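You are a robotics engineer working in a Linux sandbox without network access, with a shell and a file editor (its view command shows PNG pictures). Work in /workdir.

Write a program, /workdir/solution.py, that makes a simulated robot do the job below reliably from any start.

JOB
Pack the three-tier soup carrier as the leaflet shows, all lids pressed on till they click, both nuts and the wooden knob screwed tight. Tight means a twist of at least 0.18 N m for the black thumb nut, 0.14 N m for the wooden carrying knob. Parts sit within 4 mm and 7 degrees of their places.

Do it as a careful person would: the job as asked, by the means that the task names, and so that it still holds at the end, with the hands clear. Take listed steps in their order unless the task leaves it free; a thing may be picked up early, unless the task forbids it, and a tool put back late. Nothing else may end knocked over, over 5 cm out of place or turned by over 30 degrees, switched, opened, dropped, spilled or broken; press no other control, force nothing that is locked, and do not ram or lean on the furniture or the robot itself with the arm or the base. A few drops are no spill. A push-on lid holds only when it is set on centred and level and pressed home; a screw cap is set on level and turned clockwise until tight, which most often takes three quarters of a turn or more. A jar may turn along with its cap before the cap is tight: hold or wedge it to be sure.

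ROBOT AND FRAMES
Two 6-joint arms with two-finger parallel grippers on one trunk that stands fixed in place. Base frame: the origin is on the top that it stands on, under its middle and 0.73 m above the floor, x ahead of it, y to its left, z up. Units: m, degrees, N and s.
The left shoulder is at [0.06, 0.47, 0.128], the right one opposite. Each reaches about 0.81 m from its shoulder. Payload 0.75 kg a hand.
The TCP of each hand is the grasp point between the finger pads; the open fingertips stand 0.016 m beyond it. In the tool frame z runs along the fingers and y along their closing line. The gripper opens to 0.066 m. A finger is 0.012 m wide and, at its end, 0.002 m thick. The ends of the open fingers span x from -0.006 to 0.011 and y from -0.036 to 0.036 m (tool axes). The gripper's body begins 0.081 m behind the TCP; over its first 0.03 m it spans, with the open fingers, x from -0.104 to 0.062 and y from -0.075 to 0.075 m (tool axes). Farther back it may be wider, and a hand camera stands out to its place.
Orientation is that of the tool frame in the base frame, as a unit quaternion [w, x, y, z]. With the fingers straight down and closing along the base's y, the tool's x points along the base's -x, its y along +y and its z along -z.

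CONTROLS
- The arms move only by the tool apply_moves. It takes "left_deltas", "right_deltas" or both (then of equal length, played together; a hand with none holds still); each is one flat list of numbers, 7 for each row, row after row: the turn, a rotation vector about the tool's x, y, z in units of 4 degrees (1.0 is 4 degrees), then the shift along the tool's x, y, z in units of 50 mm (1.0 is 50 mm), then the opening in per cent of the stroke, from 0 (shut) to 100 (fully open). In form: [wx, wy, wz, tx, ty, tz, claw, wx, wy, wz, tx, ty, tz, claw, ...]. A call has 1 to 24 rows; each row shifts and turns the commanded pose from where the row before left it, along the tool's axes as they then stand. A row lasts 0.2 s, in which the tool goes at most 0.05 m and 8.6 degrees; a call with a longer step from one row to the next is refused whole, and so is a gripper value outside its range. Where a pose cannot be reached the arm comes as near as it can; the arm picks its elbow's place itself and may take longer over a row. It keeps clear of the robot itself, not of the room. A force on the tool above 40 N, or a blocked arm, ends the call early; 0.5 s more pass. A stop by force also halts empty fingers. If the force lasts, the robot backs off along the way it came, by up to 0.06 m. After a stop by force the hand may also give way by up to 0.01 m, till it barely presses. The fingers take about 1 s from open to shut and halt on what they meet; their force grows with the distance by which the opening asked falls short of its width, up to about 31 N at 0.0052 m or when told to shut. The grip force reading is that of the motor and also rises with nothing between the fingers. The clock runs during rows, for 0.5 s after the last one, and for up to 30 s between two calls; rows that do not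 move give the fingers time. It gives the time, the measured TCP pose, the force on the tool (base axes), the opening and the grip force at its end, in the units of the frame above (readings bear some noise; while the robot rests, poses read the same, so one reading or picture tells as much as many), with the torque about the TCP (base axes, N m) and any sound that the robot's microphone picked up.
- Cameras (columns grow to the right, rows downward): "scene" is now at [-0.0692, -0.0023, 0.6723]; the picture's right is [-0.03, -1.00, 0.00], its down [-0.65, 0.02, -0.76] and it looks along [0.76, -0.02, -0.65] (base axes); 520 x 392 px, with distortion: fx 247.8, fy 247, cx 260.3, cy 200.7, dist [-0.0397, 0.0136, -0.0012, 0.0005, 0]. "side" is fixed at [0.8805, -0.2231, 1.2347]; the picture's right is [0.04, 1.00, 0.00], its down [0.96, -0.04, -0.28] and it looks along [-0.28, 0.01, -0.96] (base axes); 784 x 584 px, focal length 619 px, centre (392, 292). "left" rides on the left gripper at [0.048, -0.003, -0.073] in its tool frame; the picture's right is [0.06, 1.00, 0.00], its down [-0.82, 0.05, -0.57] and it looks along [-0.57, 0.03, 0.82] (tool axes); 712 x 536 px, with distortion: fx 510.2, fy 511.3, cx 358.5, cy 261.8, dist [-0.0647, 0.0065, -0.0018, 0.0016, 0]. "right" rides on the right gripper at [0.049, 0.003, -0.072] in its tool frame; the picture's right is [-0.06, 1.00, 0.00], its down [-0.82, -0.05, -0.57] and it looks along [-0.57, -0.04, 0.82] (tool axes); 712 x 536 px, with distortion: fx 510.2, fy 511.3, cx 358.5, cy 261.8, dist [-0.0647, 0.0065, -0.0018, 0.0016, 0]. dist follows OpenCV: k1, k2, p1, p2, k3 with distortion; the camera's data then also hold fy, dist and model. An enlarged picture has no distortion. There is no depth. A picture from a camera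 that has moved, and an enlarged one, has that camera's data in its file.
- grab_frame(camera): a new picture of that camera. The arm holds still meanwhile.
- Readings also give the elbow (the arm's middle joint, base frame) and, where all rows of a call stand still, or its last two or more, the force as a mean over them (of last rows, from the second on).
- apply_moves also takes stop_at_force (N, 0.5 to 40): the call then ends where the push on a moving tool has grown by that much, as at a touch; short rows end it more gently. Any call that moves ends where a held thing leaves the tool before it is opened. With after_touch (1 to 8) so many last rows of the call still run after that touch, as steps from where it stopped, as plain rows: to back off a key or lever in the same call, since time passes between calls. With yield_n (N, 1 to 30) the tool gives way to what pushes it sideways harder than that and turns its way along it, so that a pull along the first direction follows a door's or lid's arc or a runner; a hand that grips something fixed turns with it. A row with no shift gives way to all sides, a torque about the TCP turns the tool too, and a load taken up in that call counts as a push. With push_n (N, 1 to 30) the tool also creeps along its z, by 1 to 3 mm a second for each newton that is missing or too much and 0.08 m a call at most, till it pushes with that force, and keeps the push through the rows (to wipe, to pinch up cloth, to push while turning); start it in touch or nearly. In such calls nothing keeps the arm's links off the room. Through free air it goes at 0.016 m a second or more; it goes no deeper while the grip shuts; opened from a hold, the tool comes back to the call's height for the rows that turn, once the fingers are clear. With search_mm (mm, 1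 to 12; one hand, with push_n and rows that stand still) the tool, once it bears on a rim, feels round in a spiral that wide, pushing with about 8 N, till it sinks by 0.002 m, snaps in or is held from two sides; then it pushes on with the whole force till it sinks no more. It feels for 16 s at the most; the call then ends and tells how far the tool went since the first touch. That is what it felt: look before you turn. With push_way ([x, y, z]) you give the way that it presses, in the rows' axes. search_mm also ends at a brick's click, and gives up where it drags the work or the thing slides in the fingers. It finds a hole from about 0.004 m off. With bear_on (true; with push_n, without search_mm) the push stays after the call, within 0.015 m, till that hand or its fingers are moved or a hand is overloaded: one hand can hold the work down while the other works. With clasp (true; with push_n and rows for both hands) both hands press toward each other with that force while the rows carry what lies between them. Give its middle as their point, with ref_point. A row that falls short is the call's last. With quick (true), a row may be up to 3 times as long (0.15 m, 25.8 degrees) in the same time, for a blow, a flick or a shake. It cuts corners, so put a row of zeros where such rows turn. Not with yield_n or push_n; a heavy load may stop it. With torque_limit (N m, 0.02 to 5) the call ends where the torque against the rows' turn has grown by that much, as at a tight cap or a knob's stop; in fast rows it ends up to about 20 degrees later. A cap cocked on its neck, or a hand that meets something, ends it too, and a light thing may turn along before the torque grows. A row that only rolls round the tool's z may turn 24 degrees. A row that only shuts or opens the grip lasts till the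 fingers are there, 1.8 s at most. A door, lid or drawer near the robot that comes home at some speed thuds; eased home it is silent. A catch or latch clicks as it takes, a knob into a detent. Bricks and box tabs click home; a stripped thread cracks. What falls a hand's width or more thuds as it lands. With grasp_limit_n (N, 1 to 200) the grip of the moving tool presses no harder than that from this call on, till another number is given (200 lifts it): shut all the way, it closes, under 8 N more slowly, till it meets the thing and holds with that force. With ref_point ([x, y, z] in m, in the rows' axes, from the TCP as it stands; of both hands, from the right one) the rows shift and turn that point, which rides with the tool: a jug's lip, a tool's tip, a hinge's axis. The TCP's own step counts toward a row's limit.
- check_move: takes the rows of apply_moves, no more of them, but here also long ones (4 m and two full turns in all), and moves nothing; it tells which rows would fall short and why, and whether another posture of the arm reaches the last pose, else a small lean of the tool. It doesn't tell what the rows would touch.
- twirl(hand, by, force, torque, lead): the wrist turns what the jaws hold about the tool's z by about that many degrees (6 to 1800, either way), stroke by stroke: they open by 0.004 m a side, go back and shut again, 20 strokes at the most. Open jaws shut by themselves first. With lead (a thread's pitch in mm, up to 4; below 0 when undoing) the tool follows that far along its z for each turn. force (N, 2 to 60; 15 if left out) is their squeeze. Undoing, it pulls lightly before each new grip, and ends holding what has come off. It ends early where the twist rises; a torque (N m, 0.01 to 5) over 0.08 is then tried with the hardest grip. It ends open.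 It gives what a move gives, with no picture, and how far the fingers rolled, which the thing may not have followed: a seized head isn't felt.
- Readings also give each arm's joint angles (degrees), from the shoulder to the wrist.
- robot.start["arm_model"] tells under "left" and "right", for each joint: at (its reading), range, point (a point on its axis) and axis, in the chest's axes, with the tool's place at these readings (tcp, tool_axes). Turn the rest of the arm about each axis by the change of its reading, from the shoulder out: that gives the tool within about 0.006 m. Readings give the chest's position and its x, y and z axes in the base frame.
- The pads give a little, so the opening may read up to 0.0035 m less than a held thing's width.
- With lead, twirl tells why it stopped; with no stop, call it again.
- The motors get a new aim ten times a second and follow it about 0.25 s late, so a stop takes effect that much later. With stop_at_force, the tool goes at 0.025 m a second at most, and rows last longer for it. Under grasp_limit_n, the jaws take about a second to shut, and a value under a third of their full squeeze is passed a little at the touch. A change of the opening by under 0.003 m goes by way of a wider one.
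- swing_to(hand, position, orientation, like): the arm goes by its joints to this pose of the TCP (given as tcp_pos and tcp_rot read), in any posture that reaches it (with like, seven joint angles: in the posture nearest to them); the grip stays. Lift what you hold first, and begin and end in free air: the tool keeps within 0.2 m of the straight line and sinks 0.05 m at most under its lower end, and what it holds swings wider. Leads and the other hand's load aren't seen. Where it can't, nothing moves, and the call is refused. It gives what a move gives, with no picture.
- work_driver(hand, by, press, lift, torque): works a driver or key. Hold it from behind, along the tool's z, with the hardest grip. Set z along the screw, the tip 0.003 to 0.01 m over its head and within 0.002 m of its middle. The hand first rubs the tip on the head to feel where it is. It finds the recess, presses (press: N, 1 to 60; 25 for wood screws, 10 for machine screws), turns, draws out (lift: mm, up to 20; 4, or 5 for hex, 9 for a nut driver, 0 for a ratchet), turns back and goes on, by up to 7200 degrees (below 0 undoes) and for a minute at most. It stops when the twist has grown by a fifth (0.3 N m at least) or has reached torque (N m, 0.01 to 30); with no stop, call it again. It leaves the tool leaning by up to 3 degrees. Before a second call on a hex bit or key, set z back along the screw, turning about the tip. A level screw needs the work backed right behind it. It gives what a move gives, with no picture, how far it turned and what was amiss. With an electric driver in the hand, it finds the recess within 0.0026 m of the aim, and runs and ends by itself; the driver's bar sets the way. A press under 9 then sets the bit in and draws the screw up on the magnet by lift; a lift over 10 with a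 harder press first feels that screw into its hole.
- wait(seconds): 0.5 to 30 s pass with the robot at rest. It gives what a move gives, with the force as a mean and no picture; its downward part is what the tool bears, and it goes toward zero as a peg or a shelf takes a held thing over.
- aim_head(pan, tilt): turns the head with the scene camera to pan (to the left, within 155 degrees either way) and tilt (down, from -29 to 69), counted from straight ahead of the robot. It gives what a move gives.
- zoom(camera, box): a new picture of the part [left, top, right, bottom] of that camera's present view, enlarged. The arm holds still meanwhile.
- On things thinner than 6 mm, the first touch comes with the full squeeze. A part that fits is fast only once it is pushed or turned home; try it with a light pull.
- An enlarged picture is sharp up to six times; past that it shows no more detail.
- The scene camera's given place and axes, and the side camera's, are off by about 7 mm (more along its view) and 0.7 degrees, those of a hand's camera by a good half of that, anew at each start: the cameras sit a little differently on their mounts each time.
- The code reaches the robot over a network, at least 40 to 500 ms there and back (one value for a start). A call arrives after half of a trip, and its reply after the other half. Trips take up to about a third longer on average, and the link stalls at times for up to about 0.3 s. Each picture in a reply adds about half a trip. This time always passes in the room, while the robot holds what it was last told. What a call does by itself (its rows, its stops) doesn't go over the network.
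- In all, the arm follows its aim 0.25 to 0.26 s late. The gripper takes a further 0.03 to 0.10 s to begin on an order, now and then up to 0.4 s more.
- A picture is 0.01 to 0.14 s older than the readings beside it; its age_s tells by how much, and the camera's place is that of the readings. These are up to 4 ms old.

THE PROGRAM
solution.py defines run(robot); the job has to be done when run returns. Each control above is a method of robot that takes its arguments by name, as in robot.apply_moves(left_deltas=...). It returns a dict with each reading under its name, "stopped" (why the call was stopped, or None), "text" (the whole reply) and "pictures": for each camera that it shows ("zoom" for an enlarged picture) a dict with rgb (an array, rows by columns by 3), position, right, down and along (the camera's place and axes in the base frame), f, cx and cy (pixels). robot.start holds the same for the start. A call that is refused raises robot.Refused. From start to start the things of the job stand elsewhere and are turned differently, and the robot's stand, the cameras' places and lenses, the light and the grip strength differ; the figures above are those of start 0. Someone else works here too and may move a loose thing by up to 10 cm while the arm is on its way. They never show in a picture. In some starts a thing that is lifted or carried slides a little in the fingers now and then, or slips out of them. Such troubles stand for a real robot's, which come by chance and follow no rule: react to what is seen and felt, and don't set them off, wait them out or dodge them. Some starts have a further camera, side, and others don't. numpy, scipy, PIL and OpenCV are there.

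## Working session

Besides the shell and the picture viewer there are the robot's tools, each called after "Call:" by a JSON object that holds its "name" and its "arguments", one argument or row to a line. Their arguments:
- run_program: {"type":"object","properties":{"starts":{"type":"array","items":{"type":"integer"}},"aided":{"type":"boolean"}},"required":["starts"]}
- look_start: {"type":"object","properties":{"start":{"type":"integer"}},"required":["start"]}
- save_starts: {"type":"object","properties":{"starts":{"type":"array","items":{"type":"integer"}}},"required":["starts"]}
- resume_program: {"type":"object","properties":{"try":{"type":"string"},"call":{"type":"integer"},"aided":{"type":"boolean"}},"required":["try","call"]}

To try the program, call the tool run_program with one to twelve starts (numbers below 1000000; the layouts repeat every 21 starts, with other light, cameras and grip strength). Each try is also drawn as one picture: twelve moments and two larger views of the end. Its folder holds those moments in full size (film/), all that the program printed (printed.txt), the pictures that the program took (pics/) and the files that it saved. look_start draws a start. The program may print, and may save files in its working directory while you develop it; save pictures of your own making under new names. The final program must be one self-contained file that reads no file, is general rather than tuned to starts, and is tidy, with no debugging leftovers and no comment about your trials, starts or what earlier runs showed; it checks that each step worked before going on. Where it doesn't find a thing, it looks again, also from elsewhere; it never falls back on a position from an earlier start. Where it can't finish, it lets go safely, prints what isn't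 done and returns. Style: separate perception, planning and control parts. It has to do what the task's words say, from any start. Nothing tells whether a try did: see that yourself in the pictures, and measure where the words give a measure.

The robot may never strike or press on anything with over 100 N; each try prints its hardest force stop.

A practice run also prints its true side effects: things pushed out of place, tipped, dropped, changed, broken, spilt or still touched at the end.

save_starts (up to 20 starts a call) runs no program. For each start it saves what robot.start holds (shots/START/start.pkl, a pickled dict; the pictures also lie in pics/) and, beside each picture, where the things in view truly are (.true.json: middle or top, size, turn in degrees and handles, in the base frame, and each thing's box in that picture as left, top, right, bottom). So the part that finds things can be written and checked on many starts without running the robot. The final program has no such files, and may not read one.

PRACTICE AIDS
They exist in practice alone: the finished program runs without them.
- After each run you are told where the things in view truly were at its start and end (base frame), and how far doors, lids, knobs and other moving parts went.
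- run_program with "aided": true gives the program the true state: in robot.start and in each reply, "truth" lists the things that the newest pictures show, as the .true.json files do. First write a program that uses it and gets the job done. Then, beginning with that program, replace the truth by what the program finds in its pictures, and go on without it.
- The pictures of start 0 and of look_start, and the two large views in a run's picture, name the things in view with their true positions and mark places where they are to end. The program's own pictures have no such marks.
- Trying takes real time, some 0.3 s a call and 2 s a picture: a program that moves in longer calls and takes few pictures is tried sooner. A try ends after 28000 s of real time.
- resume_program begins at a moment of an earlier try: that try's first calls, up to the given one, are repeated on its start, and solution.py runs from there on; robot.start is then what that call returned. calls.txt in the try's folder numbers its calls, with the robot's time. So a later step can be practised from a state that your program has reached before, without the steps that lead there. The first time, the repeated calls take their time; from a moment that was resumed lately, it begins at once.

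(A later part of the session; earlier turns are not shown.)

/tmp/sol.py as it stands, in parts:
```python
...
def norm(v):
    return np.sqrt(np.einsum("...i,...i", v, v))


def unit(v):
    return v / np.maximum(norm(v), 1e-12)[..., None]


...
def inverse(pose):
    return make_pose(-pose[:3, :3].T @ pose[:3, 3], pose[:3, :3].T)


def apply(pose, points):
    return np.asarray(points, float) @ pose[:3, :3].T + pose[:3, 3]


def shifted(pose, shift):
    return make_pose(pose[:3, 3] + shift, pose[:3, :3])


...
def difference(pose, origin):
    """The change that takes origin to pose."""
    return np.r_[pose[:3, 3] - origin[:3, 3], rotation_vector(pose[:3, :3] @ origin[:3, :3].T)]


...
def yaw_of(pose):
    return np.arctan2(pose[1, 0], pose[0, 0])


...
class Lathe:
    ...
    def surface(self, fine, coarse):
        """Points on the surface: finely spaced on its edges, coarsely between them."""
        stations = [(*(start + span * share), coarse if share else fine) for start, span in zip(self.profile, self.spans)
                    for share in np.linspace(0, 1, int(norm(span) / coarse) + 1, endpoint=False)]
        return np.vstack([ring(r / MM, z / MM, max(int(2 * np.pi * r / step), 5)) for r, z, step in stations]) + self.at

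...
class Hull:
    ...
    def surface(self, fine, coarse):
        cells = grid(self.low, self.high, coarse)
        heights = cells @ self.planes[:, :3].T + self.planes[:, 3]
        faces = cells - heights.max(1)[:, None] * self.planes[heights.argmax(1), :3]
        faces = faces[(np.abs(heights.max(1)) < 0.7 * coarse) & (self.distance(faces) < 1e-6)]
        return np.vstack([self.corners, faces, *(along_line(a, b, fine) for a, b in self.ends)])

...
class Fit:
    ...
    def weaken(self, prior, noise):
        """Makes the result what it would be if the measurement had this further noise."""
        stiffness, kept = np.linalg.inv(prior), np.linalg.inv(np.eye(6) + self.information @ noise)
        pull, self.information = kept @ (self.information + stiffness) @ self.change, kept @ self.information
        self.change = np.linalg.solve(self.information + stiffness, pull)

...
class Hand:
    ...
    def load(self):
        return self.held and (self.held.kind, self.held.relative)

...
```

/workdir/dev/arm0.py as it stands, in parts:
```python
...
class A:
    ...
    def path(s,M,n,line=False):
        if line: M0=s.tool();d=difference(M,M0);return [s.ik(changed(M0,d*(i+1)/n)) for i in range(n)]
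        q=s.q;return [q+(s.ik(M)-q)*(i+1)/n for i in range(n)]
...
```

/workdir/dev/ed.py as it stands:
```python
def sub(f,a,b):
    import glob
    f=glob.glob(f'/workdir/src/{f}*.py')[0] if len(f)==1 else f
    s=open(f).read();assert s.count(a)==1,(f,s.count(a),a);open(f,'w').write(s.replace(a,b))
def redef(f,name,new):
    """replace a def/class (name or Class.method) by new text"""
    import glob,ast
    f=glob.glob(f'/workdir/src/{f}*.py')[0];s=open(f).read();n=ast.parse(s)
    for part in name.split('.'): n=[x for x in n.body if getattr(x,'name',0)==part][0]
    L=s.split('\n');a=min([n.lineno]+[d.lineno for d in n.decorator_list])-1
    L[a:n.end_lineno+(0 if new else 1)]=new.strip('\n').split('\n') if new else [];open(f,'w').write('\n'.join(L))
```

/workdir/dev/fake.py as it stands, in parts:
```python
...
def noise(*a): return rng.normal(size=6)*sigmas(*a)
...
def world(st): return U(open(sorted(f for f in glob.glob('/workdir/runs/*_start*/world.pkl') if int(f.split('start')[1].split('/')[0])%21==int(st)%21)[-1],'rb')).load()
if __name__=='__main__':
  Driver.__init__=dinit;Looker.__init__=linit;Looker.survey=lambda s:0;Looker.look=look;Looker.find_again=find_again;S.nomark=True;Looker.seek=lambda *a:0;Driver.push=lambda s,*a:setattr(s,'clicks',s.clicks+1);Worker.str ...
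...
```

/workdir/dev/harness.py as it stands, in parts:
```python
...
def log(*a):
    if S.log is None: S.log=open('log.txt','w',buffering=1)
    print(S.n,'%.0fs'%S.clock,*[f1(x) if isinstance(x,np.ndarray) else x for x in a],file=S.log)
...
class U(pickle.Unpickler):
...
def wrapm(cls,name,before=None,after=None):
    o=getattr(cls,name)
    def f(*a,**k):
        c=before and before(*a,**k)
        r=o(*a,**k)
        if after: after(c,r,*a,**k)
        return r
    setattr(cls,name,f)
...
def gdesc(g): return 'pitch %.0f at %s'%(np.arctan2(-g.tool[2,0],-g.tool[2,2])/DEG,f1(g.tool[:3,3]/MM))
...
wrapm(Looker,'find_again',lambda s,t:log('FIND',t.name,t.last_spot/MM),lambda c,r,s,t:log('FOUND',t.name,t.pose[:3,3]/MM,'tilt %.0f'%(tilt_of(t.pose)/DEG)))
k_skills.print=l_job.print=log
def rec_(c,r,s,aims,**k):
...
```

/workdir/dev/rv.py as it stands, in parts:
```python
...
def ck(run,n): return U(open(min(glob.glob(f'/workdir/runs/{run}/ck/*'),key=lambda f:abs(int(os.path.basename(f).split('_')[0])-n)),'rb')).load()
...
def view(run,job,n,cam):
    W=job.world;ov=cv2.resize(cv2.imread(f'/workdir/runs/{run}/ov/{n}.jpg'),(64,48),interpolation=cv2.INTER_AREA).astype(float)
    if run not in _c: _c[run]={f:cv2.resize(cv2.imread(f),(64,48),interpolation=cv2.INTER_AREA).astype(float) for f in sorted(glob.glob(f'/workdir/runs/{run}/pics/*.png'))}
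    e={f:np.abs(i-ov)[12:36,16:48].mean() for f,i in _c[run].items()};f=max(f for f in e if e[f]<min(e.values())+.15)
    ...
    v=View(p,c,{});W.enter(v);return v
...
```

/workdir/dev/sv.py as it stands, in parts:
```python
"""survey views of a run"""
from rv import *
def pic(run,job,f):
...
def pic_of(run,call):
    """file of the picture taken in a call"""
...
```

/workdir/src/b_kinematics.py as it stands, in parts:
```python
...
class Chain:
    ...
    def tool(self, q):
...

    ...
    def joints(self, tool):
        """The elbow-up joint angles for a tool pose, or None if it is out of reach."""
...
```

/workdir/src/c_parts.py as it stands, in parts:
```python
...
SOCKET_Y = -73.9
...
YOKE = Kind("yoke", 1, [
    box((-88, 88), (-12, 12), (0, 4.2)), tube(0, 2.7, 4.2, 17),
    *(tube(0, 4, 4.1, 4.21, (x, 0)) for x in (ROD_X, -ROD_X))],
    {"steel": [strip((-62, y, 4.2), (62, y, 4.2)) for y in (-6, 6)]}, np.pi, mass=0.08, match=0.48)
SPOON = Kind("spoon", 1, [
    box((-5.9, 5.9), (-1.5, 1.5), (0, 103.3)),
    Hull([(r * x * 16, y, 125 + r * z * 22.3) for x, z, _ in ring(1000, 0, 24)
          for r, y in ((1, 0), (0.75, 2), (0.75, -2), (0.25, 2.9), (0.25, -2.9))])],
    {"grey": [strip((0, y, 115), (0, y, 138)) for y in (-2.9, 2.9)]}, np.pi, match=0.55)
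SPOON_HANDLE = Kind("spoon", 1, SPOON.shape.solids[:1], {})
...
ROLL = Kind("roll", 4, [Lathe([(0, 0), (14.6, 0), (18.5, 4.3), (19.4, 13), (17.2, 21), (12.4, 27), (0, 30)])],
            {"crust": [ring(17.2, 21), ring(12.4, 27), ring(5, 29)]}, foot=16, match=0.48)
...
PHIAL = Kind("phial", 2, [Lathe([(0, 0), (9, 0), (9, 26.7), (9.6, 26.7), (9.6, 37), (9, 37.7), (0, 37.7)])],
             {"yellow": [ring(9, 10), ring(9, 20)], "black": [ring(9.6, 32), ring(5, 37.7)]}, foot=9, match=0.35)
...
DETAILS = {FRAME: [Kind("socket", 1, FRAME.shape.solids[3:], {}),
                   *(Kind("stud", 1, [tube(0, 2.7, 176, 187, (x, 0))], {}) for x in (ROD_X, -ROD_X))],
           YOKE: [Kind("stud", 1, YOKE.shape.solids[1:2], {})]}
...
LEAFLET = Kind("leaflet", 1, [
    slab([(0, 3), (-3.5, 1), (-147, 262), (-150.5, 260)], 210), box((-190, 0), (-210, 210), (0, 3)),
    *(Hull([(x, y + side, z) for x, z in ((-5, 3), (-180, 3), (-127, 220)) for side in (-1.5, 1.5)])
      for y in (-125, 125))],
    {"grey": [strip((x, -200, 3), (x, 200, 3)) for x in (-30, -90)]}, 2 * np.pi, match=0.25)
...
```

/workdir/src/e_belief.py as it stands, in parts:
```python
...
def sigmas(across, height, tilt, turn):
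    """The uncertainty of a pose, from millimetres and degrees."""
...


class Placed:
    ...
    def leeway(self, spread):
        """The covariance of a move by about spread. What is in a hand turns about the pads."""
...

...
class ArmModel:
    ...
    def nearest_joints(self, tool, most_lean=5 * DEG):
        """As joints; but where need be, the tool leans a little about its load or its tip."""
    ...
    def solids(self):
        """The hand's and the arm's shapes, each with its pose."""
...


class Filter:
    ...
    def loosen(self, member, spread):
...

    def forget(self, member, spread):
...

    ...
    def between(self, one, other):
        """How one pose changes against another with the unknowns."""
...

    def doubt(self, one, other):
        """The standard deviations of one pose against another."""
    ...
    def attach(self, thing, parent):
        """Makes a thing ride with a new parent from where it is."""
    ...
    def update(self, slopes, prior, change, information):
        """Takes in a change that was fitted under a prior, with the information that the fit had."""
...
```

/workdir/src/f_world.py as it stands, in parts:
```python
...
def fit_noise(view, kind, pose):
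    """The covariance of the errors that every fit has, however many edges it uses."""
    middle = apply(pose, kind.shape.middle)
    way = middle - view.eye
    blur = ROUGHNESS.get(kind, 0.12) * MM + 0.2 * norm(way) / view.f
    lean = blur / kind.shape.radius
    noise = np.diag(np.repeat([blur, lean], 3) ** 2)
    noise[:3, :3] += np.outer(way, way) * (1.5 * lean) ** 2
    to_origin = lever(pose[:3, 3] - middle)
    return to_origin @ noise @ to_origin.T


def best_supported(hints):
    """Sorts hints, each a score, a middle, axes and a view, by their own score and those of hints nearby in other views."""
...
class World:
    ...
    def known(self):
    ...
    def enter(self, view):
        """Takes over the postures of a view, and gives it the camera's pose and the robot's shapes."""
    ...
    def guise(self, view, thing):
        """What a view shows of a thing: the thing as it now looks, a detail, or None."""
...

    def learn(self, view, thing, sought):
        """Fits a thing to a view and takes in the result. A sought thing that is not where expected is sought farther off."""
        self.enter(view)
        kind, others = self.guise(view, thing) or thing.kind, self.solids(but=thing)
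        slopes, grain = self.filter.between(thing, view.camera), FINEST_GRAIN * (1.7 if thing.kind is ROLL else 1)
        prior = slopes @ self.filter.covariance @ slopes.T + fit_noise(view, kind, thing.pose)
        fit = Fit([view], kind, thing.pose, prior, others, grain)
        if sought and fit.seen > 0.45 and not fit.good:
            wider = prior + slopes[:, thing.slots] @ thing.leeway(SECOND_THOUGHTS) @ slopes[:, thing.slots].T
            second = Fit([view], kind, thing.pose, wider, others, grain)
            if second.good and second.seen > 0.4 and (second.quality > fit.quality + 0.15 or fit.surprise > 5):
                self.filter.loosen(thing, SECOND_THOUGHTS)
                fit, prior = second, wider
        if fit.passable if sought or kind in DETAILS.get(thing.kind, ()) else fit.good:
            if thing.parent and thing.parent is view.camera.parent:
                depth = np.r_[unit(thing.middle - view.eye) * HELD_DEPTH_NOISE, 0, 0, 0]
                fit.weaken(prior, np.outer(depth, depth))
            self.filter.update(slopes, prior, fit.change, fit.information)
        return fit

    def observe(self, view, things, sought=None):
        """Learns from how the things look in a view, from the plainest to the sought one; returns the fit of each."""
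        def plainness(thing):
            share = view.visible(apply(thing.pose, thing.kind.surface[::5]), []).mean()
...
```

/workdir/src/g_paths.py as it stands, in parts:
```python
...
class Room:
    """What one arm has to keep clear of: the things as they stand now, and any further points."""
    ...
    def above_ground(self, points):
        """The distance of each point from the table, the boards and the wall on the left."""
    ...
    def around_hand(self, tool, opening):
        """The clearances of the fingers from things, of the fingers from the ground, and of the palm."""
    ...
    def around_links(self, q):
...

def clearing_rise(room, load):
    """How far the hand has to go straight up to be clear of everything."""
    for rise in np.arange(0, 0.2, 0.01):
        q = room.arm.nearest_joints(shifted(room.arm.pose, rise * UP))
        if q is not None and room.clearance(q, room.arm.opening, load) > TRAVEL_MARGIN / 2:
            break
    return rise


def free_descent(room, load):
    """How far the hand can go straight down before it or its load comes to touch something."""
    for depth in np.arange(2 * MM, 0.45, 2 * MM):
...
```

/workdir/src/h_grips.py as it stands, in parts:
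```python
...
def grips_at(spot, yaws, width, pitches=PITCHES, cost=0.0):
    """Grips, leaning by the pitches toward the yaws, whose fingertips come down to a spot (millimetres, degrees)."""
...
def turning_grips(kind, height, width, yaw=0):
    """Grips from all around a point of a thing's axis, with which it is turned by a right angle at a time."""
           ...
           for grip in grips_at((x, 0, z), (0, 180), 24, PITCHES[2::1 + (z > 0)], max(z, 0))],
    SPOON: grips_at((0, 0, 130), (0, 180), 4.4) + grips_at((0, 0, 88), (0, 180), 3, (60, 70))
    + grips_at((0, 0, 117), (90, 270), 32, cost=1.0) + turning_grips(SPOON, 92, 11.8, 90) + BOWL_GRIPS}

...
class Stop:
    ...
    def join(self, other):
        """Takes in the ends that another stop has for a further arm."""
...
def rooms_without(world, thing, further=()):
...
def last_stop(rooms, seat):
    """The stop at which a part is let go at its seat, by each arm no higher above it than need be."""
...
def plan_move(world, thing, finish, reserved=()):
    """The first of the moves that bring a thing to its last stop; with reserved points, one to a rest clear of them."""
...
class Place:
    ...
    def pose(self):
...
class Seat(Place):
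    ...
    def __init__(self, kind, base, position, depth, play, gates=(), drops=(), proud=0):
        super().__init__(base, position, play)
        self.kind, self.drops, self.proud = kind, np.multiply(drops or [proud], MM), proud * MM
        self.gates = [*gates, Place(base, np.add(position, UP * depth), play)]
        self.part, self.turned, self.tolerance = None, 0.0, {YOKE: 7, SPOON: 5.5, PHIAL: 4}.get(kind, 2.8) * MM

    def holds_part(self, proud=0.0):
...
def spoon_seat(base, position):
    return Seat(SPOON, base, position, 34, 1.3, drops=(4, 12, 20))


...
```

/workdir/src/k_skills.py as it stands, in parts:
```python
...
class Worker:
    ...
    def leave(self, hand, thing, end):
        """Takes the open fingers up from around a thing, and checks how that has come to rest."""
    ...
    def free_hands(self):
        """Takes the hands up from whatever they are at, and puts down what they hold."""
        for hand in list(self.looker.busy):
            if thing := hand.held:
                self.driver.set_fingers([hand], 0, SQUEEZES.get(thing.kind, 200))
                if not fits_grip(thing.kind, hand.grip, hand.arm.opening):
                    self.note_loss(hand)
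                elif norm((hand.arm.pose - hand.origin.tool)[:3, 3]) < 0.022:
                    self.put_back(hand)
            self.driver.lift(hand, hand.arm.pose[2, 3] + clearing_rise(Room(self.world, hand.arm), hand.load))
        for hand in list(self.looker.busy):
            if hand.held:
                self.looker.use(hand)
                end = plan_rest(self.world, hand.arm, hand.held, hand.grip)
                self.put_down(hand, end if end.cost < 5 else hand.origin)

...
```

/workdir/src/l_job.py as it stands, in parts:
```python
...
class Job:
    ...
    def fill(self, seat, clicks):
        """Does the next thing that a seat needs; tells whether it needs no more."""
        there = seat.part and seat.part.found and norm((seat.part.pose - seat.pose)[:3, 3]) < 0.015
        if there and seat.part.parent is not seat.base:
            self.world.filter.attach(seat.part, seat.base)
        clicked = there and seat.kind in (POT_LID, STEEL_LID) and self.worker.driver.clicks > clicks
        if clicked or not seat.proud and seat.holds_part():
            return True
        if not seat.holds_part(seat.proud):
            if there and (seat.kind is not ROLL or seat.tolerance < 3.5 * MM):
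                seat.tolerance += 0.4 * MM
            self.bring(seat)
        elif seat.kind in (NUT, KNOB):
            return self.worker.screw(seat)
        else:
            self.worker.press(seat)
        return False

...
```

```bash
cd /workdir && W=150 ./lr 040 69 180 215; echo; W=150 ./lr 040 73 60 82; echo;  W=150 ./lr 040 73 240 290
```

```text
180 see left red tin ok q0.66 v0.75 s0.9 [0.5 0.5 -0.0 -0.1 -0.0 0.1] +1
184 fingers [2.4]
186 see left red tin BAD q0.56 v0.11 s1.3 [-4.4 -2.8 -1.2 -2.7 2.7 2.0] +0
187 see scene red tin ok q0.67 v0.74 s1.4 [-4.1 -1.9 -1.7 -0.3 0.2 3.8] +0
188 see right red tin ok q0.54 v0.78 s1.5 [0.6 2.9 -0.8 0.1 -0.1 -0.0] +1
193 UNABLE the left hand is held up ['insert', 'travel', 'follow', 'expect']
194 fingers [2.4]
198 see left red tin BAD q0.72 v0.12 s0.5 [-0.3 0.8 -0.1 0.5 0.2 -0.2] +1
199 see scene red tin ok q0.68 v0.96 s0.9 [-0.3 0.1 0.8 0.5 -0.5 0.3] +5
200 letgo [1.1 0.8 -0.8] tilt 0
205 see left red tin ok q0.71 v0.79 s0.4 [-0.4 0.5 -0.1 0.1 -0.2 -0.0] +6
206 see scene red tin ok q0.71 v1.00 s1.8 [-0.1 -0.6 -0.1 -0.2 0.2 -0.0] +5
207 see right red tin ok q0.62 v1.00 s2.0 [0.0 1.8 -1.2 -0.0 0.1 0.1] +5
207 MOVE red tin left pitch 30 at [13.0 57.3 51.5] cost 0.3/2.6 [413.6 343.7 8.3] tilt 0 -> [371.4 -30.1 99.5] SEAT
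209 see left red tin ok q0.67 v0.77 s0.9 [0.0 0.8 0.4 -0.0 -0.0 -0.0] +5
213 fingers [2.8]
215 see left red tin BAD q0.55 v0.11 s2.3 [-0.3 10.2 -3.3 4.5 -1.8 -5.8] +1

62 fingers [33.5]
64 see left roll ok q0.75 v0.90 s0.4 [0.0 0.4 -0.1 0.9 0.1 0.6] +1
66 see left roll ok q0.74 v0.90 s0.3 [-0.1 0.2 0.0 0.6 0.5 0.1] +1
67 letgo [0.3 -1.5 0.5] tilt 0
73 see left roll ok q0.73 v1.00 s0.3 [-0.1 0.3 0.6 0.3 0.4 -0.0] +3
74 see scene roll ok q0.70 v0.97 s0.7 [-4.3 -2.0 5.4 -0.6 -0.8 0.1] +5
75 see right roll ok q0.63 v1.00 s1.5 [-0.3 -1.5 0.1 2.0 1.0 0.0] +5 steel lid q0.03 v0.81 s1
75 UNABLE the steel lid is not where it was ['put_down', 'leave', 'inspect', 'check_standing']
77 see left steel lid BAD q0.06 v0.85 s0.9 [-1.6 0.2 0.3 0.1 0.3 -0.0] +2
78 see left steel lid BAD q0.08 v0.80 s3.6 [1.3 25.3 -7.9 -2.6 -1.7 -0.0] +2
78 FIND steel lid [565.4 325.2 0.0]
81 FOUND steel lid [618.4 247.3 9.0] tilt 0
81 MOVE roll left pitch 10 at [0.6 0.0 23.9] cost 0.1/10.9 [457.3 192.3 8.7] tilt 2 -> [456.7 194.0 9.0] rest

243 settle 4 [-0.8 0.7 2.8] -> [-0.3 0.1 0.4]
244 sink 7.4 [-0.4 -0.4 -7.7] F [-7.5 -10.2 -0.5]
245 see right green tin ok q0.60 v0.34 s0.6 [0.1 0.2 0.5 0.5 -0.3 0.1] +0
246 see scene green tin ok q0.68 v0.60 s2.7 [-1.1 0.3 1.4 -0.0 0.1 -0.4] +3
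247 see left green tin ok q0.58 v0.69 s2.0 [0.1 -1.4 -1.0 -0.1 -0.1 0.0] +2
247 gate True [-1.0 -0.1 -4.1 0.1 0.1 0.1]
247 letgo [-1.0 -0.1 0.1] tilt 0
252 see right green tin ok q0.59 v0.88 s0.5 [0.5 -0.4 -0.3 -0.1 -0.2 -0.3] +3
253 see scene green tin ok q0.71 v0.92 s2.3 [-0.9 0.2 1.6 0.1 0.3 -0.0] +3
254 see left green tin ok q0.56 v0.72 s2.1 [0.1 -1.6 -0.7 0.1 -0.1 0.2] +2
254 SEAT green tin False [-0.9 -0.0 -0.0 0.0 -0.0 -0.1]
254 SEAT green tin True [-0.9 -0.0 -0.0 0.0 -0.0 -0.1]
255 MOVE red tin left pitch 30 at [-2.3 58.7 51.5] cost 0.3/2.6 [388.9 340.9 8.4] tilt 0 -> [403.5 -17.2 99.4] SEAT
258 see left red tin ok q0.66 v0.74 s0.9 [0.3 0.5 0.2 0.0 -0.1 0.3] +2
262 fingers [4.0]
264 see left red tin BAD q0.49 v0.14 s1.1 [1.0 -3.5 -3.0 -2.0 -1.9 1.8] +0
265 see scene red tin ok q0.66 v0.94 s0.6 [-0.3 -1.0 -0.7 -0.1 -0.9 0.5] +1
266 see right red tin ok q0.53 v0.86 s2.3 [0.9 4.0 -1.5 0.0 -0.1 -0.3] +1
270 see left red tin ok q0.64 v0.16 s3.9 [-0.5 3.8 -4.9 3.3 -2.4 -1.7] +0
271 see scene red tin ok q0.70 v0.86 s1.4 [1.9 -0.9 -1.5 0.0 -0.2 0.4] +3
272 see right red tin ok q0.54 v0.83 s4.7 [2.2 1.4 -2.5 0.3 -0.3 0.2] +4
274 UNABLE the left hand is held up ['insert', 'slide', 'follow', 'expect']
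275 fingers [4.7]
280 see left red tin ok q0.64 v0.16 s2.0 [-0.8 3.6 -2.1 2.2 -0.2 -1.4] +1
281 letgo [0.4 0.4 -0.3] tilt 0
286 see left red tin ok q0.65 v0.77 s1.6 [1.9 -2.2 -0.8 0.0 -0.3 0.4] +4
287 see scene red tin ok q0.69 v1.00 s2.4 [-0.9 -0.8 0.4 -0.2 0.4 -0.1] +5
288 see right red tin ok q0.61 v0.94 s2.2 [-0.2 2.4 -0.8 0.0 0.1 0.2] +2 spoon q0.47 v0.33 s3
288 MOVE red tin left pitch 30 at [13.0 57.3 51.5] cost 0.3/2.6 [473.1 310.5 8.1] tilt 0 -> [403.6 -17.2 99.3] SEAT
290 see left red tin ok q0.65 v0.76 s0.9 [0.2 0.4 0.1 0.1 -0.2 0.0] +4
```

```bash
cd /workdir && sed -n 188,196p runs/040_start69/calls.txt | cut -c1-200; ls runs/040_start69; grep -c "held up" runs/03[4-9]*/log.txt | grep -v ":0"; grep -h -B3 "held up" runs/03[7-9]*/log.txt | cut -c1-160; grep -h "hardest press" runs/040_start{69,73}/log.txt | sed -E 's/.*(hardest press[^N]*N).*/\1/' | uniq -c;  grep -m1 "hardest press" runs/040_start{69,73}/log.txt
```

```text
188 387.1 s zoom
189 390.5 s apply_moves
190 395.2 s apply_moves
191 399.8 s apply_moves
192 404.6 s apply_moves
193 405.7 s swing_to
194 406.9 s apply_moves
195 411.7 s apply_moves
196 416.2 s apply_moves
calls.txt
ck
film
film.png
log.txt
ov
pics
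printed.txt
solution.py
src
world.pkl
runs/037_start77/log.txt:4
runs/038_start61/log.txt:4
runs/039_start51/log.txt:1
runs/039_start53/log.txt:3
runs/039_start73/log.txt:4
runs/039_start98/log.txt:1
703 1460s     fingers [47.9]
705 1462s     see left pot lid ok q0.83 v0.99 s0.8 [0.0 -0.2 0.6 -0.1 -0.4 0.0] +0
707 1468s     see left pot lid ok q0.82 v0.99 s0.3 [-0.0 0.1 -0.1 0.1 0.0 -0.0] +0
709 1472s UNABLE the left hand is held up ['put_down', 'slide', 'follow', 'expect']
710 1473s     fingers [47.9]
712 1475s     see left pot lid BAD q0.29 v0.99 s4.8 [-0.0 -0.8 4.5 -2.8 0.1 -0.0] +0
713 1475s     see scene pot lid ok q0.68 v0.68 s4.3 [-5.4 -2.0 6.0 6.3 -1.9 0.2] +0 nut q0.02 v0.65 s0 yoke q0.01 v0.61 s0 knob q0.05 v0.44 s0
715 1481s UNABLE the left hand is held up ['put_down', 'slide', 'follow', 'expect']
716 1482s     fingers [47.9]
718 1484s     see left pot lid faint q0.36 v1.00 s1.9 [0.4 -0.3 1.4 2.3 0.1 0.2] +0
720 1488s UNABLE the left hand is held up ['put_down', 'slide', 'follow', 'expect']
721 1490s     fingers [47.9]
723 1493s     see left pot lid ok q0.58 v1.00 s4.0 [-0.3 -0.2 3.4 2.0 0.8 0.0] +0
725 1497s UNABLE the left hand is held up ['put_down', 'slide', 'follow', 'expect']
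--
994 1540s     see right nut ok q0.60 v0.97 s0.7 [0.1 0.3 -0.6 0.0 0.1 0.0] +0
996 1543s     settle 1 [0.7 0.1 3.0] -> [-0.4 0.2 0.6]
997 1544s     fingers [26.9]
999 1547s UNABLE the right hand is held up ['take', 'lift', 'follow', 'expect']
1000 1548s     fingers [26.9]
1002 1551s UNABLE the right hand is held up ['free_hands', 'lift', 'follow', 'expect']
1003 1552s     fingers [26.9]
1005 1555s UNABLE the right hand is held up ['free_hands', 'lift', 'follow', 'expect']
1006 1556s     fingers [26.9]
1008 1558s UNABLE the right hand is held up ['free_hands', 'lift', 'follow', 'expect']
--
574 1174s   gate False [1.1 3.7 9.0 1.9 -3.2 -0.0]
575 1174s     see right roll faint q0.42 v1.00 s0.5 [-0.2 0.0 -0.1 0.4 0.4 -0.5] +2
576 1174s     see left roll BAD q0.26 v0.57 s1.2 [0.1 0.6 0.4 0.2 0.0 0.4] +3
579 1179s UNABLE the right hand is held up ['pass_gate', 'f', 'settle', 'expect']
--
394 626s     see right pot ok q0.84 v0.36 s1.0 [-0.6 0.1 -0.1 0.2 0.5 -0.0] +0
395 626s     see scene pot ok q0.69 v0.40 s2.8 [4.2 -0.7 -3.2 -1.2 -0.8 0.2] +5
396 626s     see left pot ok q0.66 v0.68 s1.5 [1.0 -5.3 -2.0 -0.4 0.2 -0.2] +4
399 629s UNABLE the right hand is held up ['insert', 'f', 'settle', 'expect']
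--
1187 1787s     see scene spoon BAD q0.00 v0.00 s0.0 [0.7 -2.6 1.2 2.4 0.8 0.1] +7
1188 1787s     see right spoon ok q0.72 v0.86 s1.9 [0.1 3.1 -0.5 -2.1 -1.1 0.0] +4
1188 1787s   gate True [2.0 1.1 -1.9 -3.3 -1.9 0.2]
1191 1790s UNABLE the left hand is held up ['insert', 'f', 'settle', 'expect']
--
1209 1814s     see scene spoon ok q0.61 v0.92 s2.7 [5.7 3.7 -6.0 2.5 -1.6 -1.2] +1
1210 1814s     see right spoon ok q0.81 v0.94 s3.1 [2.0 0.3 2.1 0.4 -2.6 -6.5] +1
1210 1814s   gate True [0.1 1.0 -1.4 2.7 -3.9 -7.5]
1213 1817s UNABLE the left hand is held up ['insert', 'f', 'settle', 'expect']
--
1255 1882s     see right nut ok q0.71 v0.99 s0.6 [0.0 0.7 -0.4 0.1 0.2 -0.0] +0 yoke q0.18 v0.53 s1
1258 1886s     see right nut ok q0.68 v0.99 s0.6 [-0.1 0.3 -0.3 0.1 -0.0 -0.0] +0
1260 1890s     fingers [26.0]
1262 1893s UNABLE the right hand is held up ['take', 'lift', 'follow', 'expect']
--
1273 1908s     see right nut ok q0.71 v0.91 s1.0 [-0.0 0.7 -0.9 0.1 0.0 0.0] +0 yoke q0.16 v0.48 s1
1276 1912s     see right nut ok q0.70 v0.93 s0.9 [0.5 0.6 -0.5 0.0 0.0 0.0] +0
1278 1916s     fingers [26.0]
1280 1919s UNABLE the right hand is held up ['take', 'lift', 'follow', 'expect']
--
1467 2156s     see left nut BAD q0.00 v0.00 s0.0 [-7.4 0.6 5.8 -0.0 0.1 -0.0] +5 yoke q0.48 v0.65 s3
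1470 2162s     see right nut ok q0.82 v0.86 s3.2 [-8.2 1.0 6.0 -0.1 0.9 0.4] +0
1472 2166s     fingers [26.4]
1474 2169s UNABLE the right hand is held up ['take', 'lift', 'follow', 'expect']
--
    self.expect(hand, postures[-1], 0.012)
    ~~~~~~~~~~~^^^^^^^^^^^^^^^^^^^^^^^^^^^
  File "/workdir/runs/039_start73/src/i_control.py", line 145, in expect
    raise Unable(f"the {hand.side} hand is held up")
--
87 225s     settle 2 [-1.1 0.1 -5.8] -> [-0.3 0.7 -1.0]
90 229s     settle 2 [0.2 0.6 -2.4] -> [-0.1 0.1 -0.8]
91 231s     fingers [10.3 10.1]
94 242s UNABLE the right hand is held up ['move_frame', 'carry', 'follow', 'expect']
    169 hardest press of base, trunk or arm so far: 39 N
runs/040_start73/log.txt:485 737s TEXT apply_moves ['the left forearm leant on something, up to 35 N', 'hardest press of base, trunk or arm so far: 39 N', 'stopped in row 7 (left hand): the arm was blocked (upper arm on something outside); the commanded pose is now the measured one']
```

```bash
cd /workdir && cat > /tmp/e1.py <<'E'
from ed import *
sub('h','''    SPOON: grips_at((0, 0, 130), (0, 180), 4.4) + grips_at((0, 0, 88), (0, 180), 3, (60, 70))
    + grips_at((0, 0, 117), (90, 270), 32, cost=1.0) + turning_grips(SPOON, 92, 11.8, 90) + BOWL_GRIPS}''',
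'''    SPOON: grips_at((0, 0, 120), (0, 180), 4.8) + grips_at((0, 0, 125), (0, 180), 4.6, cost=1.0)
    + grips_at((0, 0, 88), (0, 180), 3, (60, 70)) + grips_at((0, 0, 117), (90, 270), 32, cost=2.0)
    + turning_grips(SPOON, 92, 11.8, 90) + BOWL_GRIPS}''')
sub('h','drops=(4, 12, 20))','drops=(12, 19, 25))')
sub('f','''    noise[:3, :3] += np.outer(way, way) * (1.5 * lean) ** 2
''','''    noise[:3, :3] += np.outer(way, way) * (1.5 * lean) ** 2
    if kind is SPOON_HANDLE:
        # A thin strip shows little of how far off its ends are, and of how it is twisted.
        vague = np.array([[*way / 50, 0, 0, 0], [0, 0, 0, *np.cross(way, pose[:3, 2]) / 5], [0, 0, 0, *pose[:3, 2] / 4]])
        noise += vague.T @ vague
''')
redef('f','World.learn','''    def learn(self, view, thing, sought):
        """Fits a thing to a view and takes in the result. A sought thing that fits badly is sought nearer and farther off."""
        self.enter(view)
        kind, others = self.guise(view, thing) or thing.kind, self.solids(but=thing)
        slopes, grain = self.filter.between(thing, view.camera), FINEST_GRAIN * (1.7 if thing.kind is ROLL else 1)
        prior = slopes @ self.filter.covariance @ slopes.T + fit_noise(view, kind, thing.pose)
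        fit = Fit([view], kind, thing.pose, prior, others, grain)
        if sought and fit.seen > 0.3 and norm(fit.change[:3]) > 3 * MM:
            nearer = Fit([view], kind, thing.pose, prior / 16, others, grain)
            fit = nearer if nearer.good and nearer.quality > fit.quality + 0.08 else fit
        if sought and fit.seen > 0.45 and not fit.good:
            wider = prior + slopes[:, thing.slots] @ thing.leeway(SECOND_THOUGHTS) @ slopes[:, thing.slots].T
            second = Fit([view], kind, thing.pose, wider, others, grain)
            if second.good and second.seen > 0.4 and (second.quality > fit.quality + 0.15 or fit.surprise > 5):
                self.filter.loosen(thing, SECOND_THOUGHTS)
                fit, prior = second, wider
        if fit.passable if sought or kind in DETAILS.get(thing.kind, ()) else fit.good:
            if thing.parent and thing.parent is view.camera.parent:
                depth = np.r_[unit(thing.middle - view.eye) * HELD_DEPTH_NOISE, 0, 0, 0]
                fit.weaken(prior, np.outer(depth, depth))
            self.filter.update(slopes, prior, fit.change, fit.information)
        return fit
''')
redef('g','Room.clearance','''    def around_work(self, tool, opening, load):
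        """The clearance of the hand and its load: None, or the kind of a held thing with its pose in the tool frame."""
        least = min(self.around_hand(tool, opening))
        if load:
            points = apply(tool @ load[1], load[0].surface[::2])
            least = min(least, self.tree.query(points, distance_upper_bound=FAR)[0].min(), self.above_ground(points).min())
        return least

    def clearance(self, q, opening, load):
        return min(self.around_work(self.arm.tool(q), opening, load), self.around_links(q))
''')
redef('g','clearing_rise','''def clearing_rise(room, load):
    """How far the hand has to go straight up to be clear of everything, as far as there is room for the arm."""
    arm, least = room.arm, min(room.around_links(room.arm.q), 0) - 2 * MM
    for rise in np.arange(0, 0.2, 0.01):
        if (q := arm.nearest_joints(shifted(arm.pose, rise * UP))) is not None:
            if room.around_links(q) < least:
                return rise - 0.01
            if room.around_work(arm.tool(q), arm.opening, load) > TRAVEL_MARGIN / 2:
                break
    return rise
''')
E
./py /tmp/e1.py; cat > /tmp/sp2.py <<'E'
from rv import *
import collections
best={}
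for r in sorted(glob.glob('/workdir/runs/03[3-9]_start*')):
    s=int(r.split('start')[1]);fs=sorted(glob.glob(r+'/ck/*done.pkl'),key=lambda f:int(os.path.basename(f).split('_')[0]))
    if len(fs)>=17: best[s%21]=fs[16]
for l,f in sorted(best.items()):
    job=U(open(f,'rb')).load();W=job.world;sp=W.of(SPOON)[0];seat=spoon_seat(job.frame,(0,SOCKET_Y,8))
    try: m=plan_move(W,sp,last_stop(rooms_without(W,sp),seat))
    except Unable as e: print(l,e);continue
    room=Room(W,m.arm,sp,False);cl=[];pa=[]
    for rise in np.linspace(0,m.leave.rise,7):
        t=shifted(m.leave.tool,rise*UP);q=m.arm.joints(t);cl.append(room.around_links(q)/MM);pa.append(min(room.around_hand(t,.01))/MM)
    print(l,f.split('/')[3],gdesc(m.grip),'%.1f %.1f'%(m.leave.cost,m.cost),'drop %.0f'%((m.goal[2,3]-seat.pose[2,3])/MM),'st',job.frame.pose[:2,3]/MM,'%.0f'%(yaw_of(job.frame.pose)/DEG),'links',np.array(cl).round(),'hand %.0f'%min(pa),'leaf',W.of(LEAFLET)[0].pose[:2,3]/MM)
E
./py /tmp/sp2.py; grep -n "LEAFLET" src/c_parts.py; sed -n '/^LEAFLET/,/^[A-Z]*[A-Z] =.*HOLDER/p' src/c_parts.py | head -12
```

```text
0 036_start42 pitch 38 at [-3.3 0.0 142.9] 1.3 4.8 drop 12 st [389.8 -92.3] 120 links [193.0 193.0 193.0 193.0 194.0 194.0 194.0] hand 3 leaf [303.4 -16.1]
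1 039_start64 pitch 38 at [-3.3 0.0 137.9] 2.1 4.5 drop 12 st [393.9 -98.1] 119 links [197.0 197.0 197.0 197.0 197.0 197.0 198.0] hand 2 leaf [298.0  -4.6]
2 037_start44 pitch 20 at [-0.9 0.0 137.7] 1.1 3.4 drop 12 st [383.7 -36.2] 141 links [225.0 225.0 225.0 225.0 225.0 225.0 226.0] hand 3 leaf [282.7  28.4]
3 037_start45 pitch 38 at [-3.3 0.0 142.9] 1.2 4.7 drop 12 st [404.0 -90.1] 120 links [194.0 194.0 194.0 194.0 194.0 194.0 195.0] hand 3 leaf [307.6 -73.0]
4 039_start46 pitch 38 at [-3.3 0.0 142.9] 2.1 5.6 drop 12 st [372.1 -95.1] -53 links [11.0 12.0 13.0 13.0 14.0 14.0 14.0] hand 2 leaf [279.8 -27.4]
5 037_start47 pitch 20 at [-0.9 0.0 137.7] 1.5 3.7 drop 12 st [383.9 -36.0] 143 links [224.0 224.0 224.0 224.0 224.0 224.0 224.0] hand 2 leaf [273.2  76.5]
6 039_start69 pitch 45 at [-4.2 0.0 137.5] 2.3 6.4 drop 19 st [379.3 -34.6] -31 links [16.0 17.0 18.0 18.0 18.0 19.0 19.0] hand 2 leaf [265.9  55.3]
7 036_start28 pitch 30 at [-2.3 0.0 138.0] 1.7 4.1 drop 12 st [410.8 -88.0] 152 links [200.0 200.0 200.0 200.0 200.0 201.0 201.0] hand 2 leaf [311.3 -42.7]
8 039_start50 pitch 30 at [-2.3 0.0 138.0] 1.4 3.9 drop 12 st [394.3 -90.0] 145 links [200.0 200.0 200.0 200.0 200.0 200.0 201.0] hand 2 leaf [298.3 -89.8]
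9 036_start30 pitch 45 at [-4.2 0.0 142.5] 3.1 6.7 drop 12 st [422.9 -39.0] 90 links [225.0 225.0 225.0 226.0 226.0 227.0 228.0] hand 3 leaf [322.4  40.0]
10 036_start31 pitch 30 at [2.3 -0.0 138.0] 2.3 4.6 drop 12 st [407.3 -22.0] -36 links [18.0 18.0 18.0 18.0 17.0 17.0 16.0] hand 1 leaf [304.6  16.9]
11 039_start53 pitch 45 at [-4.2 0.0 142.5] 2.7 6.4 drop 12 st [422.8 -17.5] 90 links [16.0 16.0 16.0 15.0 15.0 15.0 14.0] hand 1 leaf [320.9  76.5]
12 036_start54 pitch 38 at [-3.3 0.0 137.9] 2.4 4.9 drop 12 st [ 420.5 -103.4] 122 links [200.0 201.0 201.0 201.0 202.0 202.0 203.0] hand 2 leaf [317.3  10.4]
13 037_start55 pitch 38 at [-3.3 0.0 142.9] 1.4 4.9 drop 12 st [392.6 -95.8] -62 links [ 25.0 215.0 215.0 215.0 216.0 216.0 216.0] hand 3 leaf [298.1 -56.6]
14 039_start98 pitch 20 at [-0.9 0.0 137.7] 2.6 4.9 drop 12 st [369.8  80.0] 58 links [24.0 23.0 23.0 22.0 21.0 20.0 19.0] hand 1 leaf [275.3  79.5]
15 037_start36 pitch 30 at [-2.3 0.0 138.0] 2.0 4.4 drop 12 st [376.5 -86.1] 121 links [199.0 199.0 199.0 199.0 200.0 200.0 200.0] hand 1 leaf [278.0 -68.9]
16 039_start58 pitch 20 at [-0.9 0.0 137.7] 1.6 3.8 drop 12 st [354.6 -32.6] 149 links [227.0 227.0 227.0 227.0 227.0 227.0 227.0] hand 2 leaf [255.4  79.5]
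17 039_start80 pitch 20 at [-0.9 0.0 142.7] 1.2 4.5 drop 12 st [356.0  98.8] 59 links [268.0 268.0 268.0 269.0 269.0 269.0 270.0] hand 3 leaf [261.5  79.8]
18 037_start39 pitch 20 at [-0.9 0.0 137.7] 1.9 4.1 drop 12 st [377.2 -43.4] 145 links [223.0 223.0 223.0 223.0 223.0 223.0 223.0] hand 1 leaf [282.9  43.2]
19 039_start82 pitch 20 at [-0.9 0.0 142.7] 1.1 4.3 drop 12 st [376.9 -43.1] 151 links [224.0 224.0 224.0 224.0 224.0 224.0 225.0] hand 3 leaf [275.2  32.6]
20 036_start41 pitch 30 at [2.3 -0.0 138.0] 2.5 4.8 drop 12 st [407.6 -48.5] -47 links [15.0 15.0 16.0 17.0 17.0 16.0 15.0] hand 1 leaf [310.7 -31.5]
118:LEAFLET = Kind("leaflet", 1, [
LEAFLET = Kind("leaflet", 1, [
    slab([(0, 3), (-3.5, 1), (-147, 262), (-150.5, 260)], 210), box((-190, 0), (-210, 210), (0, 3)),
    *(Hull([(x, y + side, z) for x, z in ((-5, 3), (-180, 3), (-127, 220)) for side in (-1.5, 1.5)])
      for y in (-125, 125))],
    {"grey": [strip((x, -200, 3), (x, 200, 3)) for x in (-30, -90)]}, 2 * np.pi, match=0.25)
RESTS = Kind("yoke rests", 1, [box((x - 6, x + 6), (-15.5, 15.5), (-8, 0)) for x in (46, -46)], {})
HOLDER = Kind("spoon holder", 1, [box((-10, 10), (-5.5, 5.5), (0, 34))],
              {"brown": [strip((-7, y, 6), (7, y, 28)) for y in (-5.5, 5.5)]}, np.pi)
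HELD_SPOON = Kind("spoon holder", 1, [*HOLDER.shape.solids, *SPOON.shape.solids],
                  {colour: [points] for kind in (HOLDER, SPOON) for colour, points in kind.paints.items()},
                  np.pi, match=0.3)
```

```bash
cd /workdir && cat > dev/spreplay.py <<'E'
"""replay the looks at a held spoon"""
from sv import *
def replay(run,a,b):
    job=ck(run,a);W=job.world;sp=W.of(SPOON)[0];L=[l.split() for l in open(f'/workdir/runs/{run}/log.txt') if l[0].isdigit() and a<=int(l.split()[0])<=b]
    arm=W.arms['left'];mv=next(l for l in L if l[2]=='MOVE');z=float(next(l for l in L if l[2]=='TRIAL')[3]);held=False;fresh=True;gate=spoon_seat(job.frame,(0,SOCKET_Y,8)).gates[-1];spread=sigmas(1,1,2.5,2.5)*1.4
    for i,l in enumerate(L):
        if l[2]=='fingers' and not held: held='new'
        if l[2]=='sink' and float(l[3])>0: spread=sigmas(.7,1,1.5,1)
        if l[2]=='see' and l[4]=='spoon':
            v=pic(run,job,pic_of(run,int(l[0])))
            if held: v.postures['left']=(v.postures['left'][0],.005)
            W.enter(v)
            if held=='new':
                g=min(grips_at((0,0,z),(0,180),4.4,[float(mv[6])]),key=lambda g:abs(g.tool[0,3]/MM-float(mv[8][1:])))
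                W.filter.attach(sp,arm);sp.relative=inverse(g.tool);W.filter.forget(sp,sigmas(.5,.5,.5,1));sp.guise=SPOON_HANDLE;held=True
            if held and fresh: W.filter.loosen(sp,spread);fresh=False;spread=sigmas(.4,.4,.6,.6)
            near=[o for o in W.known() if o.kind not in (BOARD,LEAFLET,RESTS) and (o is sp or norm(o.middle-sp.middle)<.2 and W.guise(v,o))]
            f=W.observe(v,near,sp)[sp]
            if f.seen: print('   ',l[0],l[3],l[5],l[6],'->','ok' if f.good else 'BAD','q%.2f'%f.quality,end='')
        if l[2]=='INHAND': fresh=True;print('\n',l[0],' '.join(l[3:9]),'->',difference(g.tool@sp.relative,np.eye(4))/UN,W.filter.doubt(sp,job.frame)[:3]/MM,'gate',(sp.pose-gate.pose)[:3,3]/MM)
        if l[2] in('letgo','UNABLE'): break
if __name__=='__main__': replay(sys.argv[1],int(sys.argv[2]),int(sys.argv[3]))
E
./py dev/spreplay.py 040_start69 314 425 & ./py dev/spreplay.py 040_start73 456 483 > /tmp/o73; wait; cat /tmp/o73
```

```text
    316 left ok q0.57 -> ok q0.51    323 scene ok q0.65 -> ok q0.77
 324 [-0.1 -0.5 -0.5 0.3 -0.1 0.0] -> [-0.5 -0.8 -0.3 -0.1 -0.3  0.9] [2.6 1.2 1.5] gate [152.7 342.9  11.1]
    329 scene ok q0.83 -> ok q0.82    330 right ok q0.60 -> BAD q0.03
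 330 [0.1 -0.4 -0.7 0.1 -0.6 1.2] -> [-0.1 -1.3 -0.4 -0.5 -0.5  0.9] [1.4 0.5 1.0] gate [-0.7 -2.0 10.1]
    334 scene ok q0.83 -> ok q0.84    335 right ok q0.68 -> ok q0.74
 335 [0.3 -0.5 -0.2 -0.0 -0.7 0.6] -> [-0.1 -1.0 -0.5 -0.3 -0.6  1.2] [0.7 0.4 0.5] gate [0.2 0.1 7.3]
    338 scene ok q0.80 -> ok q0.83    339 right ok q0.67 -> ok q0.79
 339 [0.4 -0.5 -0.4 -0.1 -0.7 1.2] -> [-0.1 -1.4 -0.6 -0.5 -0.6  1.8] [0.3 0.3 0.4] gate [ 0.9 -0.1  8.4]
    347 scene BAD q0.45 -> ok q0.81    348 right ok q0.76 -> ok q0.86
 348 [1.8 -5.8 0.4 -2.3 -1.2 4.2] -> [-0.2 -1.6  1.0 -0.6 -0.5  2.5] [0.3 0.4 0.5] gate [ 0.7  0.8 -2.3]
    352 scene faint q0.44 -> ok q0.79    353 right ok q0.75 -> ok q0.79
 353 [2.6 -2.2 0.2 -0.5 -1.4 -3.3] -> [ 0.3 -1.5 -0.1 -0.5 -0.7  2.1] [0.4 0.4 0.4] gate [ 1.5 -0.8  6.8]
    356 scene ok q0.62 -> ok q0.85    357 right ok q0.81 -> BAD q0.01
 357 [3.9 -11.4 0.8 -2.2 -1.1 -5.2] -> [ 0.3 -1.4 -0.1 -0.5 -0.7  2.2] [1.4 0.4 0.5] gate [ 1.4 -1.0  8.3]
    366 scene ok q0.50 -> ok q0.79    367 right ok q0.77 -> ok q0.89
 367 [-0.2 1.5 0.0 2.9 0.5 -8.3] -> [-0.2 -1.6 -0.7 -0.6 -0.5  2.5] [0.3 0.3 0.4] gate [ -0.9 -10.5  -3.1]
    371 scene faint q0.42 -> ok q0.83    372 right ok q0.74 -> BAD q0.15
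 372 [-1.1 1.6 -0.0 1.8 1.3 -4.9] -> [-0.2 -1.5 -0.7 -0.4 -0.5  2.5] [1.4 0.4 0.6] gate [  0.8 -11.7   5.8]
    375 scene ok q0.71 -> ok q0.81    376 right ok q0.84 -> ok q0.89
 376 [0.2 0.8 -0.3 0.8 -0.4 2.7] -> [ 0.0 -1.5 -0.7 -0.4 -0.5  2.7] [0.3 0.3 0.3] gate [  0.6 -12.0   7.3]
    382 scene BAD q0.36 -> ok q0.84    383 right ok q0.70 -> BAD q0.08
 383 [3.5 -7.6 -0.8 -2.6 -1.8 4.7] -> [-0.1 -1.2 -0.7 -0.3 -0.4  2.7] [3.3 0.9 1.0] gate [-0.5  1.1 -4.2]
    387 scene BAD q0.38 -> ok q0.83    388 right ok q0.71 -> ok q0.79
 388 [6.8 -2.5 0.6 -0.6 -3.0 -1.4] -> [ 0.2 -1.0 -0.5 -0.4 -0.7  2.5] [0.5 0.4 0.4] gate [ 0.7 -0.6  5.5]
    391 scene ok q0.65 -> ok q0.77    392 right ok q0.81 -> BAD q0.01
 392 [4.4 -11.0 1.1 -1.7 -1.2 -3.7] -> [ 1.2 -0.8 -0.7 -0.5 -1.2  2.5] [1.4 0.5 0.6] gate [-0.4 -0.5  7.4]
    402 scene ok q0.75 -> ok q0.79    403 right ok q0.80 -> ok q0.88
 403 [0.2 0.6 -0.5 0.4 -0.5 3.4] -> [-0.1 -1.7 -0.8 -0.7 -0.6  3.1] [0.3 0.3 0.4] gate [ -2.5 -10.9  -4.1]
    407 scene ok q0.79 -> ok q0.79    408 right ok q0.74 -> BAD q0.09
 408 [-0.2 0.5 -0.3 0.6 -0.5 3.7] -> [-0.2 -1.5 -0.9 -0.4 -0.5  2.9] [1.4 0.4 0.6] gate [ -1.1 -12.1   5.0]
    411 scene ok q0.83 -> ok q0.83    412 right ok q0.82 -> ok q0.88
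 412 [0.2 0.7 -0.2 0.6 -0.5 3.8] -> [ 0.0 -1.5 -0.3 -0.4 -0.5  3.1] [0.3 0.3 0.3] gate [ -1.2 -12.7   7.6]
    420 scene BAD q0.40 -> ok q0.81    421 right ok q0.72 -> BAD q0.06
 421 [3.7 -7.8 -0.7 -2.9 -1.8 7.2] -> [ 0.2 -1.6 -0.3 -0.4 -0.5  3.2] [3.3 0.9 1.0] gate [ 0.8  0.4 -3.3]
    425 scene faint q0.43 -> ok q0.85    458 left ok q0.59 -> ok q0.58    465 scene ok q0.61 -> ok q0.68
 466 [2.1 -1.8 -2.4 -1.8 -0.9 -0.3] -> [ 2.0 -1.4 -0.2 -1.0  0.0  0.4] [2.8 0.9 1.5] gate [178.4 258.2  11.5]
    470 scene BAD q0.54 -> ok q0.80    471 right ok q0.61 -> BAD q0.00    473 scene ok q0.63 -> ok q0.80    474 right ok q0.57 -> BAD q0.00
 474 [-0.4 0.8 -0.0 -0.6 0.0 -10.7] -> [ 1.4  0.2 -0.7 -0.4  0.2  0.7] [1.0 0.3 0.8] gate [ 0.1  0.2 17.0]
    478 scene ok q0.52 -> ok q0.72    479 right ok q0.50 -> BAD q0.12
 479 [-0.8 1.0 0.5 -0.5 0.3 -11.2] -> [ 1.4 -0.0 -0.8 -0.6  0.2  0.7] [1.6 0.4 0.9] gate [ 2.3 -2.1  0.5]
    482 scene ok q0.55 -> ok q0.79    483 right ok q0.55 -> ok q0.63
 483 [-0.6 1.0 0.6 -0.5 0.3 -11.8] -> [ 0.4 -0.2 -1.9 -0.6  0.3  1.0] [0.3 0.3 0.6] gate [ 1.3 -1.9 -0.2]
```

```bash
cd /workdir && cat > /tmp/e2.py <<'E'
from ed import *
sub('h','''        self.part, self.turned, self.tolerance = None, 0.0, {YOKE: 7, SPOON: 5.5, PHIAL: 4}.get(kind, 2.8) * MM
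''','''        self.part, self.turned, self.retakes = None, 0.0, 0

    @property
    def tolerance(self):
        """How far off the part may seem to be. This grows where setting it in anew has not helped."""
        concession = np.interp(self.retakes, (0, 2, 4, 7), (0, 0.8, 1.1, 3.2))
        return ({YOKE: 7, SPOON: 5.5, PHIAL: 4}.get(self.kind, 2.8) + concession) * MM
''')
sub('l','''            if there and (seat.kind is not ROLL or seat.tolerance < 3.5 * MM):
                seat.tolerance += 0.4 * MM
''','''            seat.retakes += bool(there)
''')
sub('dev/harness.py',"k_skills.print=l_job.print=log","""wrapm(Driver,'expect',lambda s,h,q,lee:norm((h.arm.tool(q)-h.arm.pose)[:3,3])>.8*lee and log('    off',(h.arm.pose-h.arm.tool(q))[:3,3]/MM,'dq',(h.arm.q-q)/DEG,'q',q/DEG,'F',np.array(s.reading[h.side+'_ft_force'])))
k_skills.print=l_job.print=log""")
E
./py /tmp/e2.py; grep -n "tolerance" src/*.py dev/*.py | cut -c1-140; cat fk; time ./fk 31 2>&1 | tail -5
```

```text
src/h_grips.py:420:    def tolerance(self):
src/h_grips.py:432:        centred = norm(miss[:2]) < (0.8 * self.kind.foot if self.kind in (NUT, KNOB) else self.tolerance)
src/h_grips.py:433:        down = heights.max() < (proud + 4.5 * MM if proud else self.tolerance)
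src/k_skills.py:182:        for tolerance in np.array([2.3, 2.7]) * MM:
src/k_skills.py:186:            if not tolerance < miss < 0.01 or tilt_of(roll.pose) > 15 * DEG:
src/k_skills.py:188:            if (tool := plan_regrip(self.world, hand.arm, roll, miss > tolerance + 0.8 * MM)) is None:
#!/bin/bash
# fk starts...: noisy dry runs on two cores
cd /workdir; echo "$@" | tr ' ' '\n' | xargs -P2 -n1 ./py dev/fake.py > /tmp/fk.txt 2>&1; cut -c1-230 /tmp/fk.txt | head -${N:-36}
31 calls 1107 cpu 244 moves 29 strokes 73 ['m', 'b', 'b'] {'he arm as the spoon lies in the hand': 1}
real	4m4.607s
user	4m4.147s
sys	0m0.399s
```

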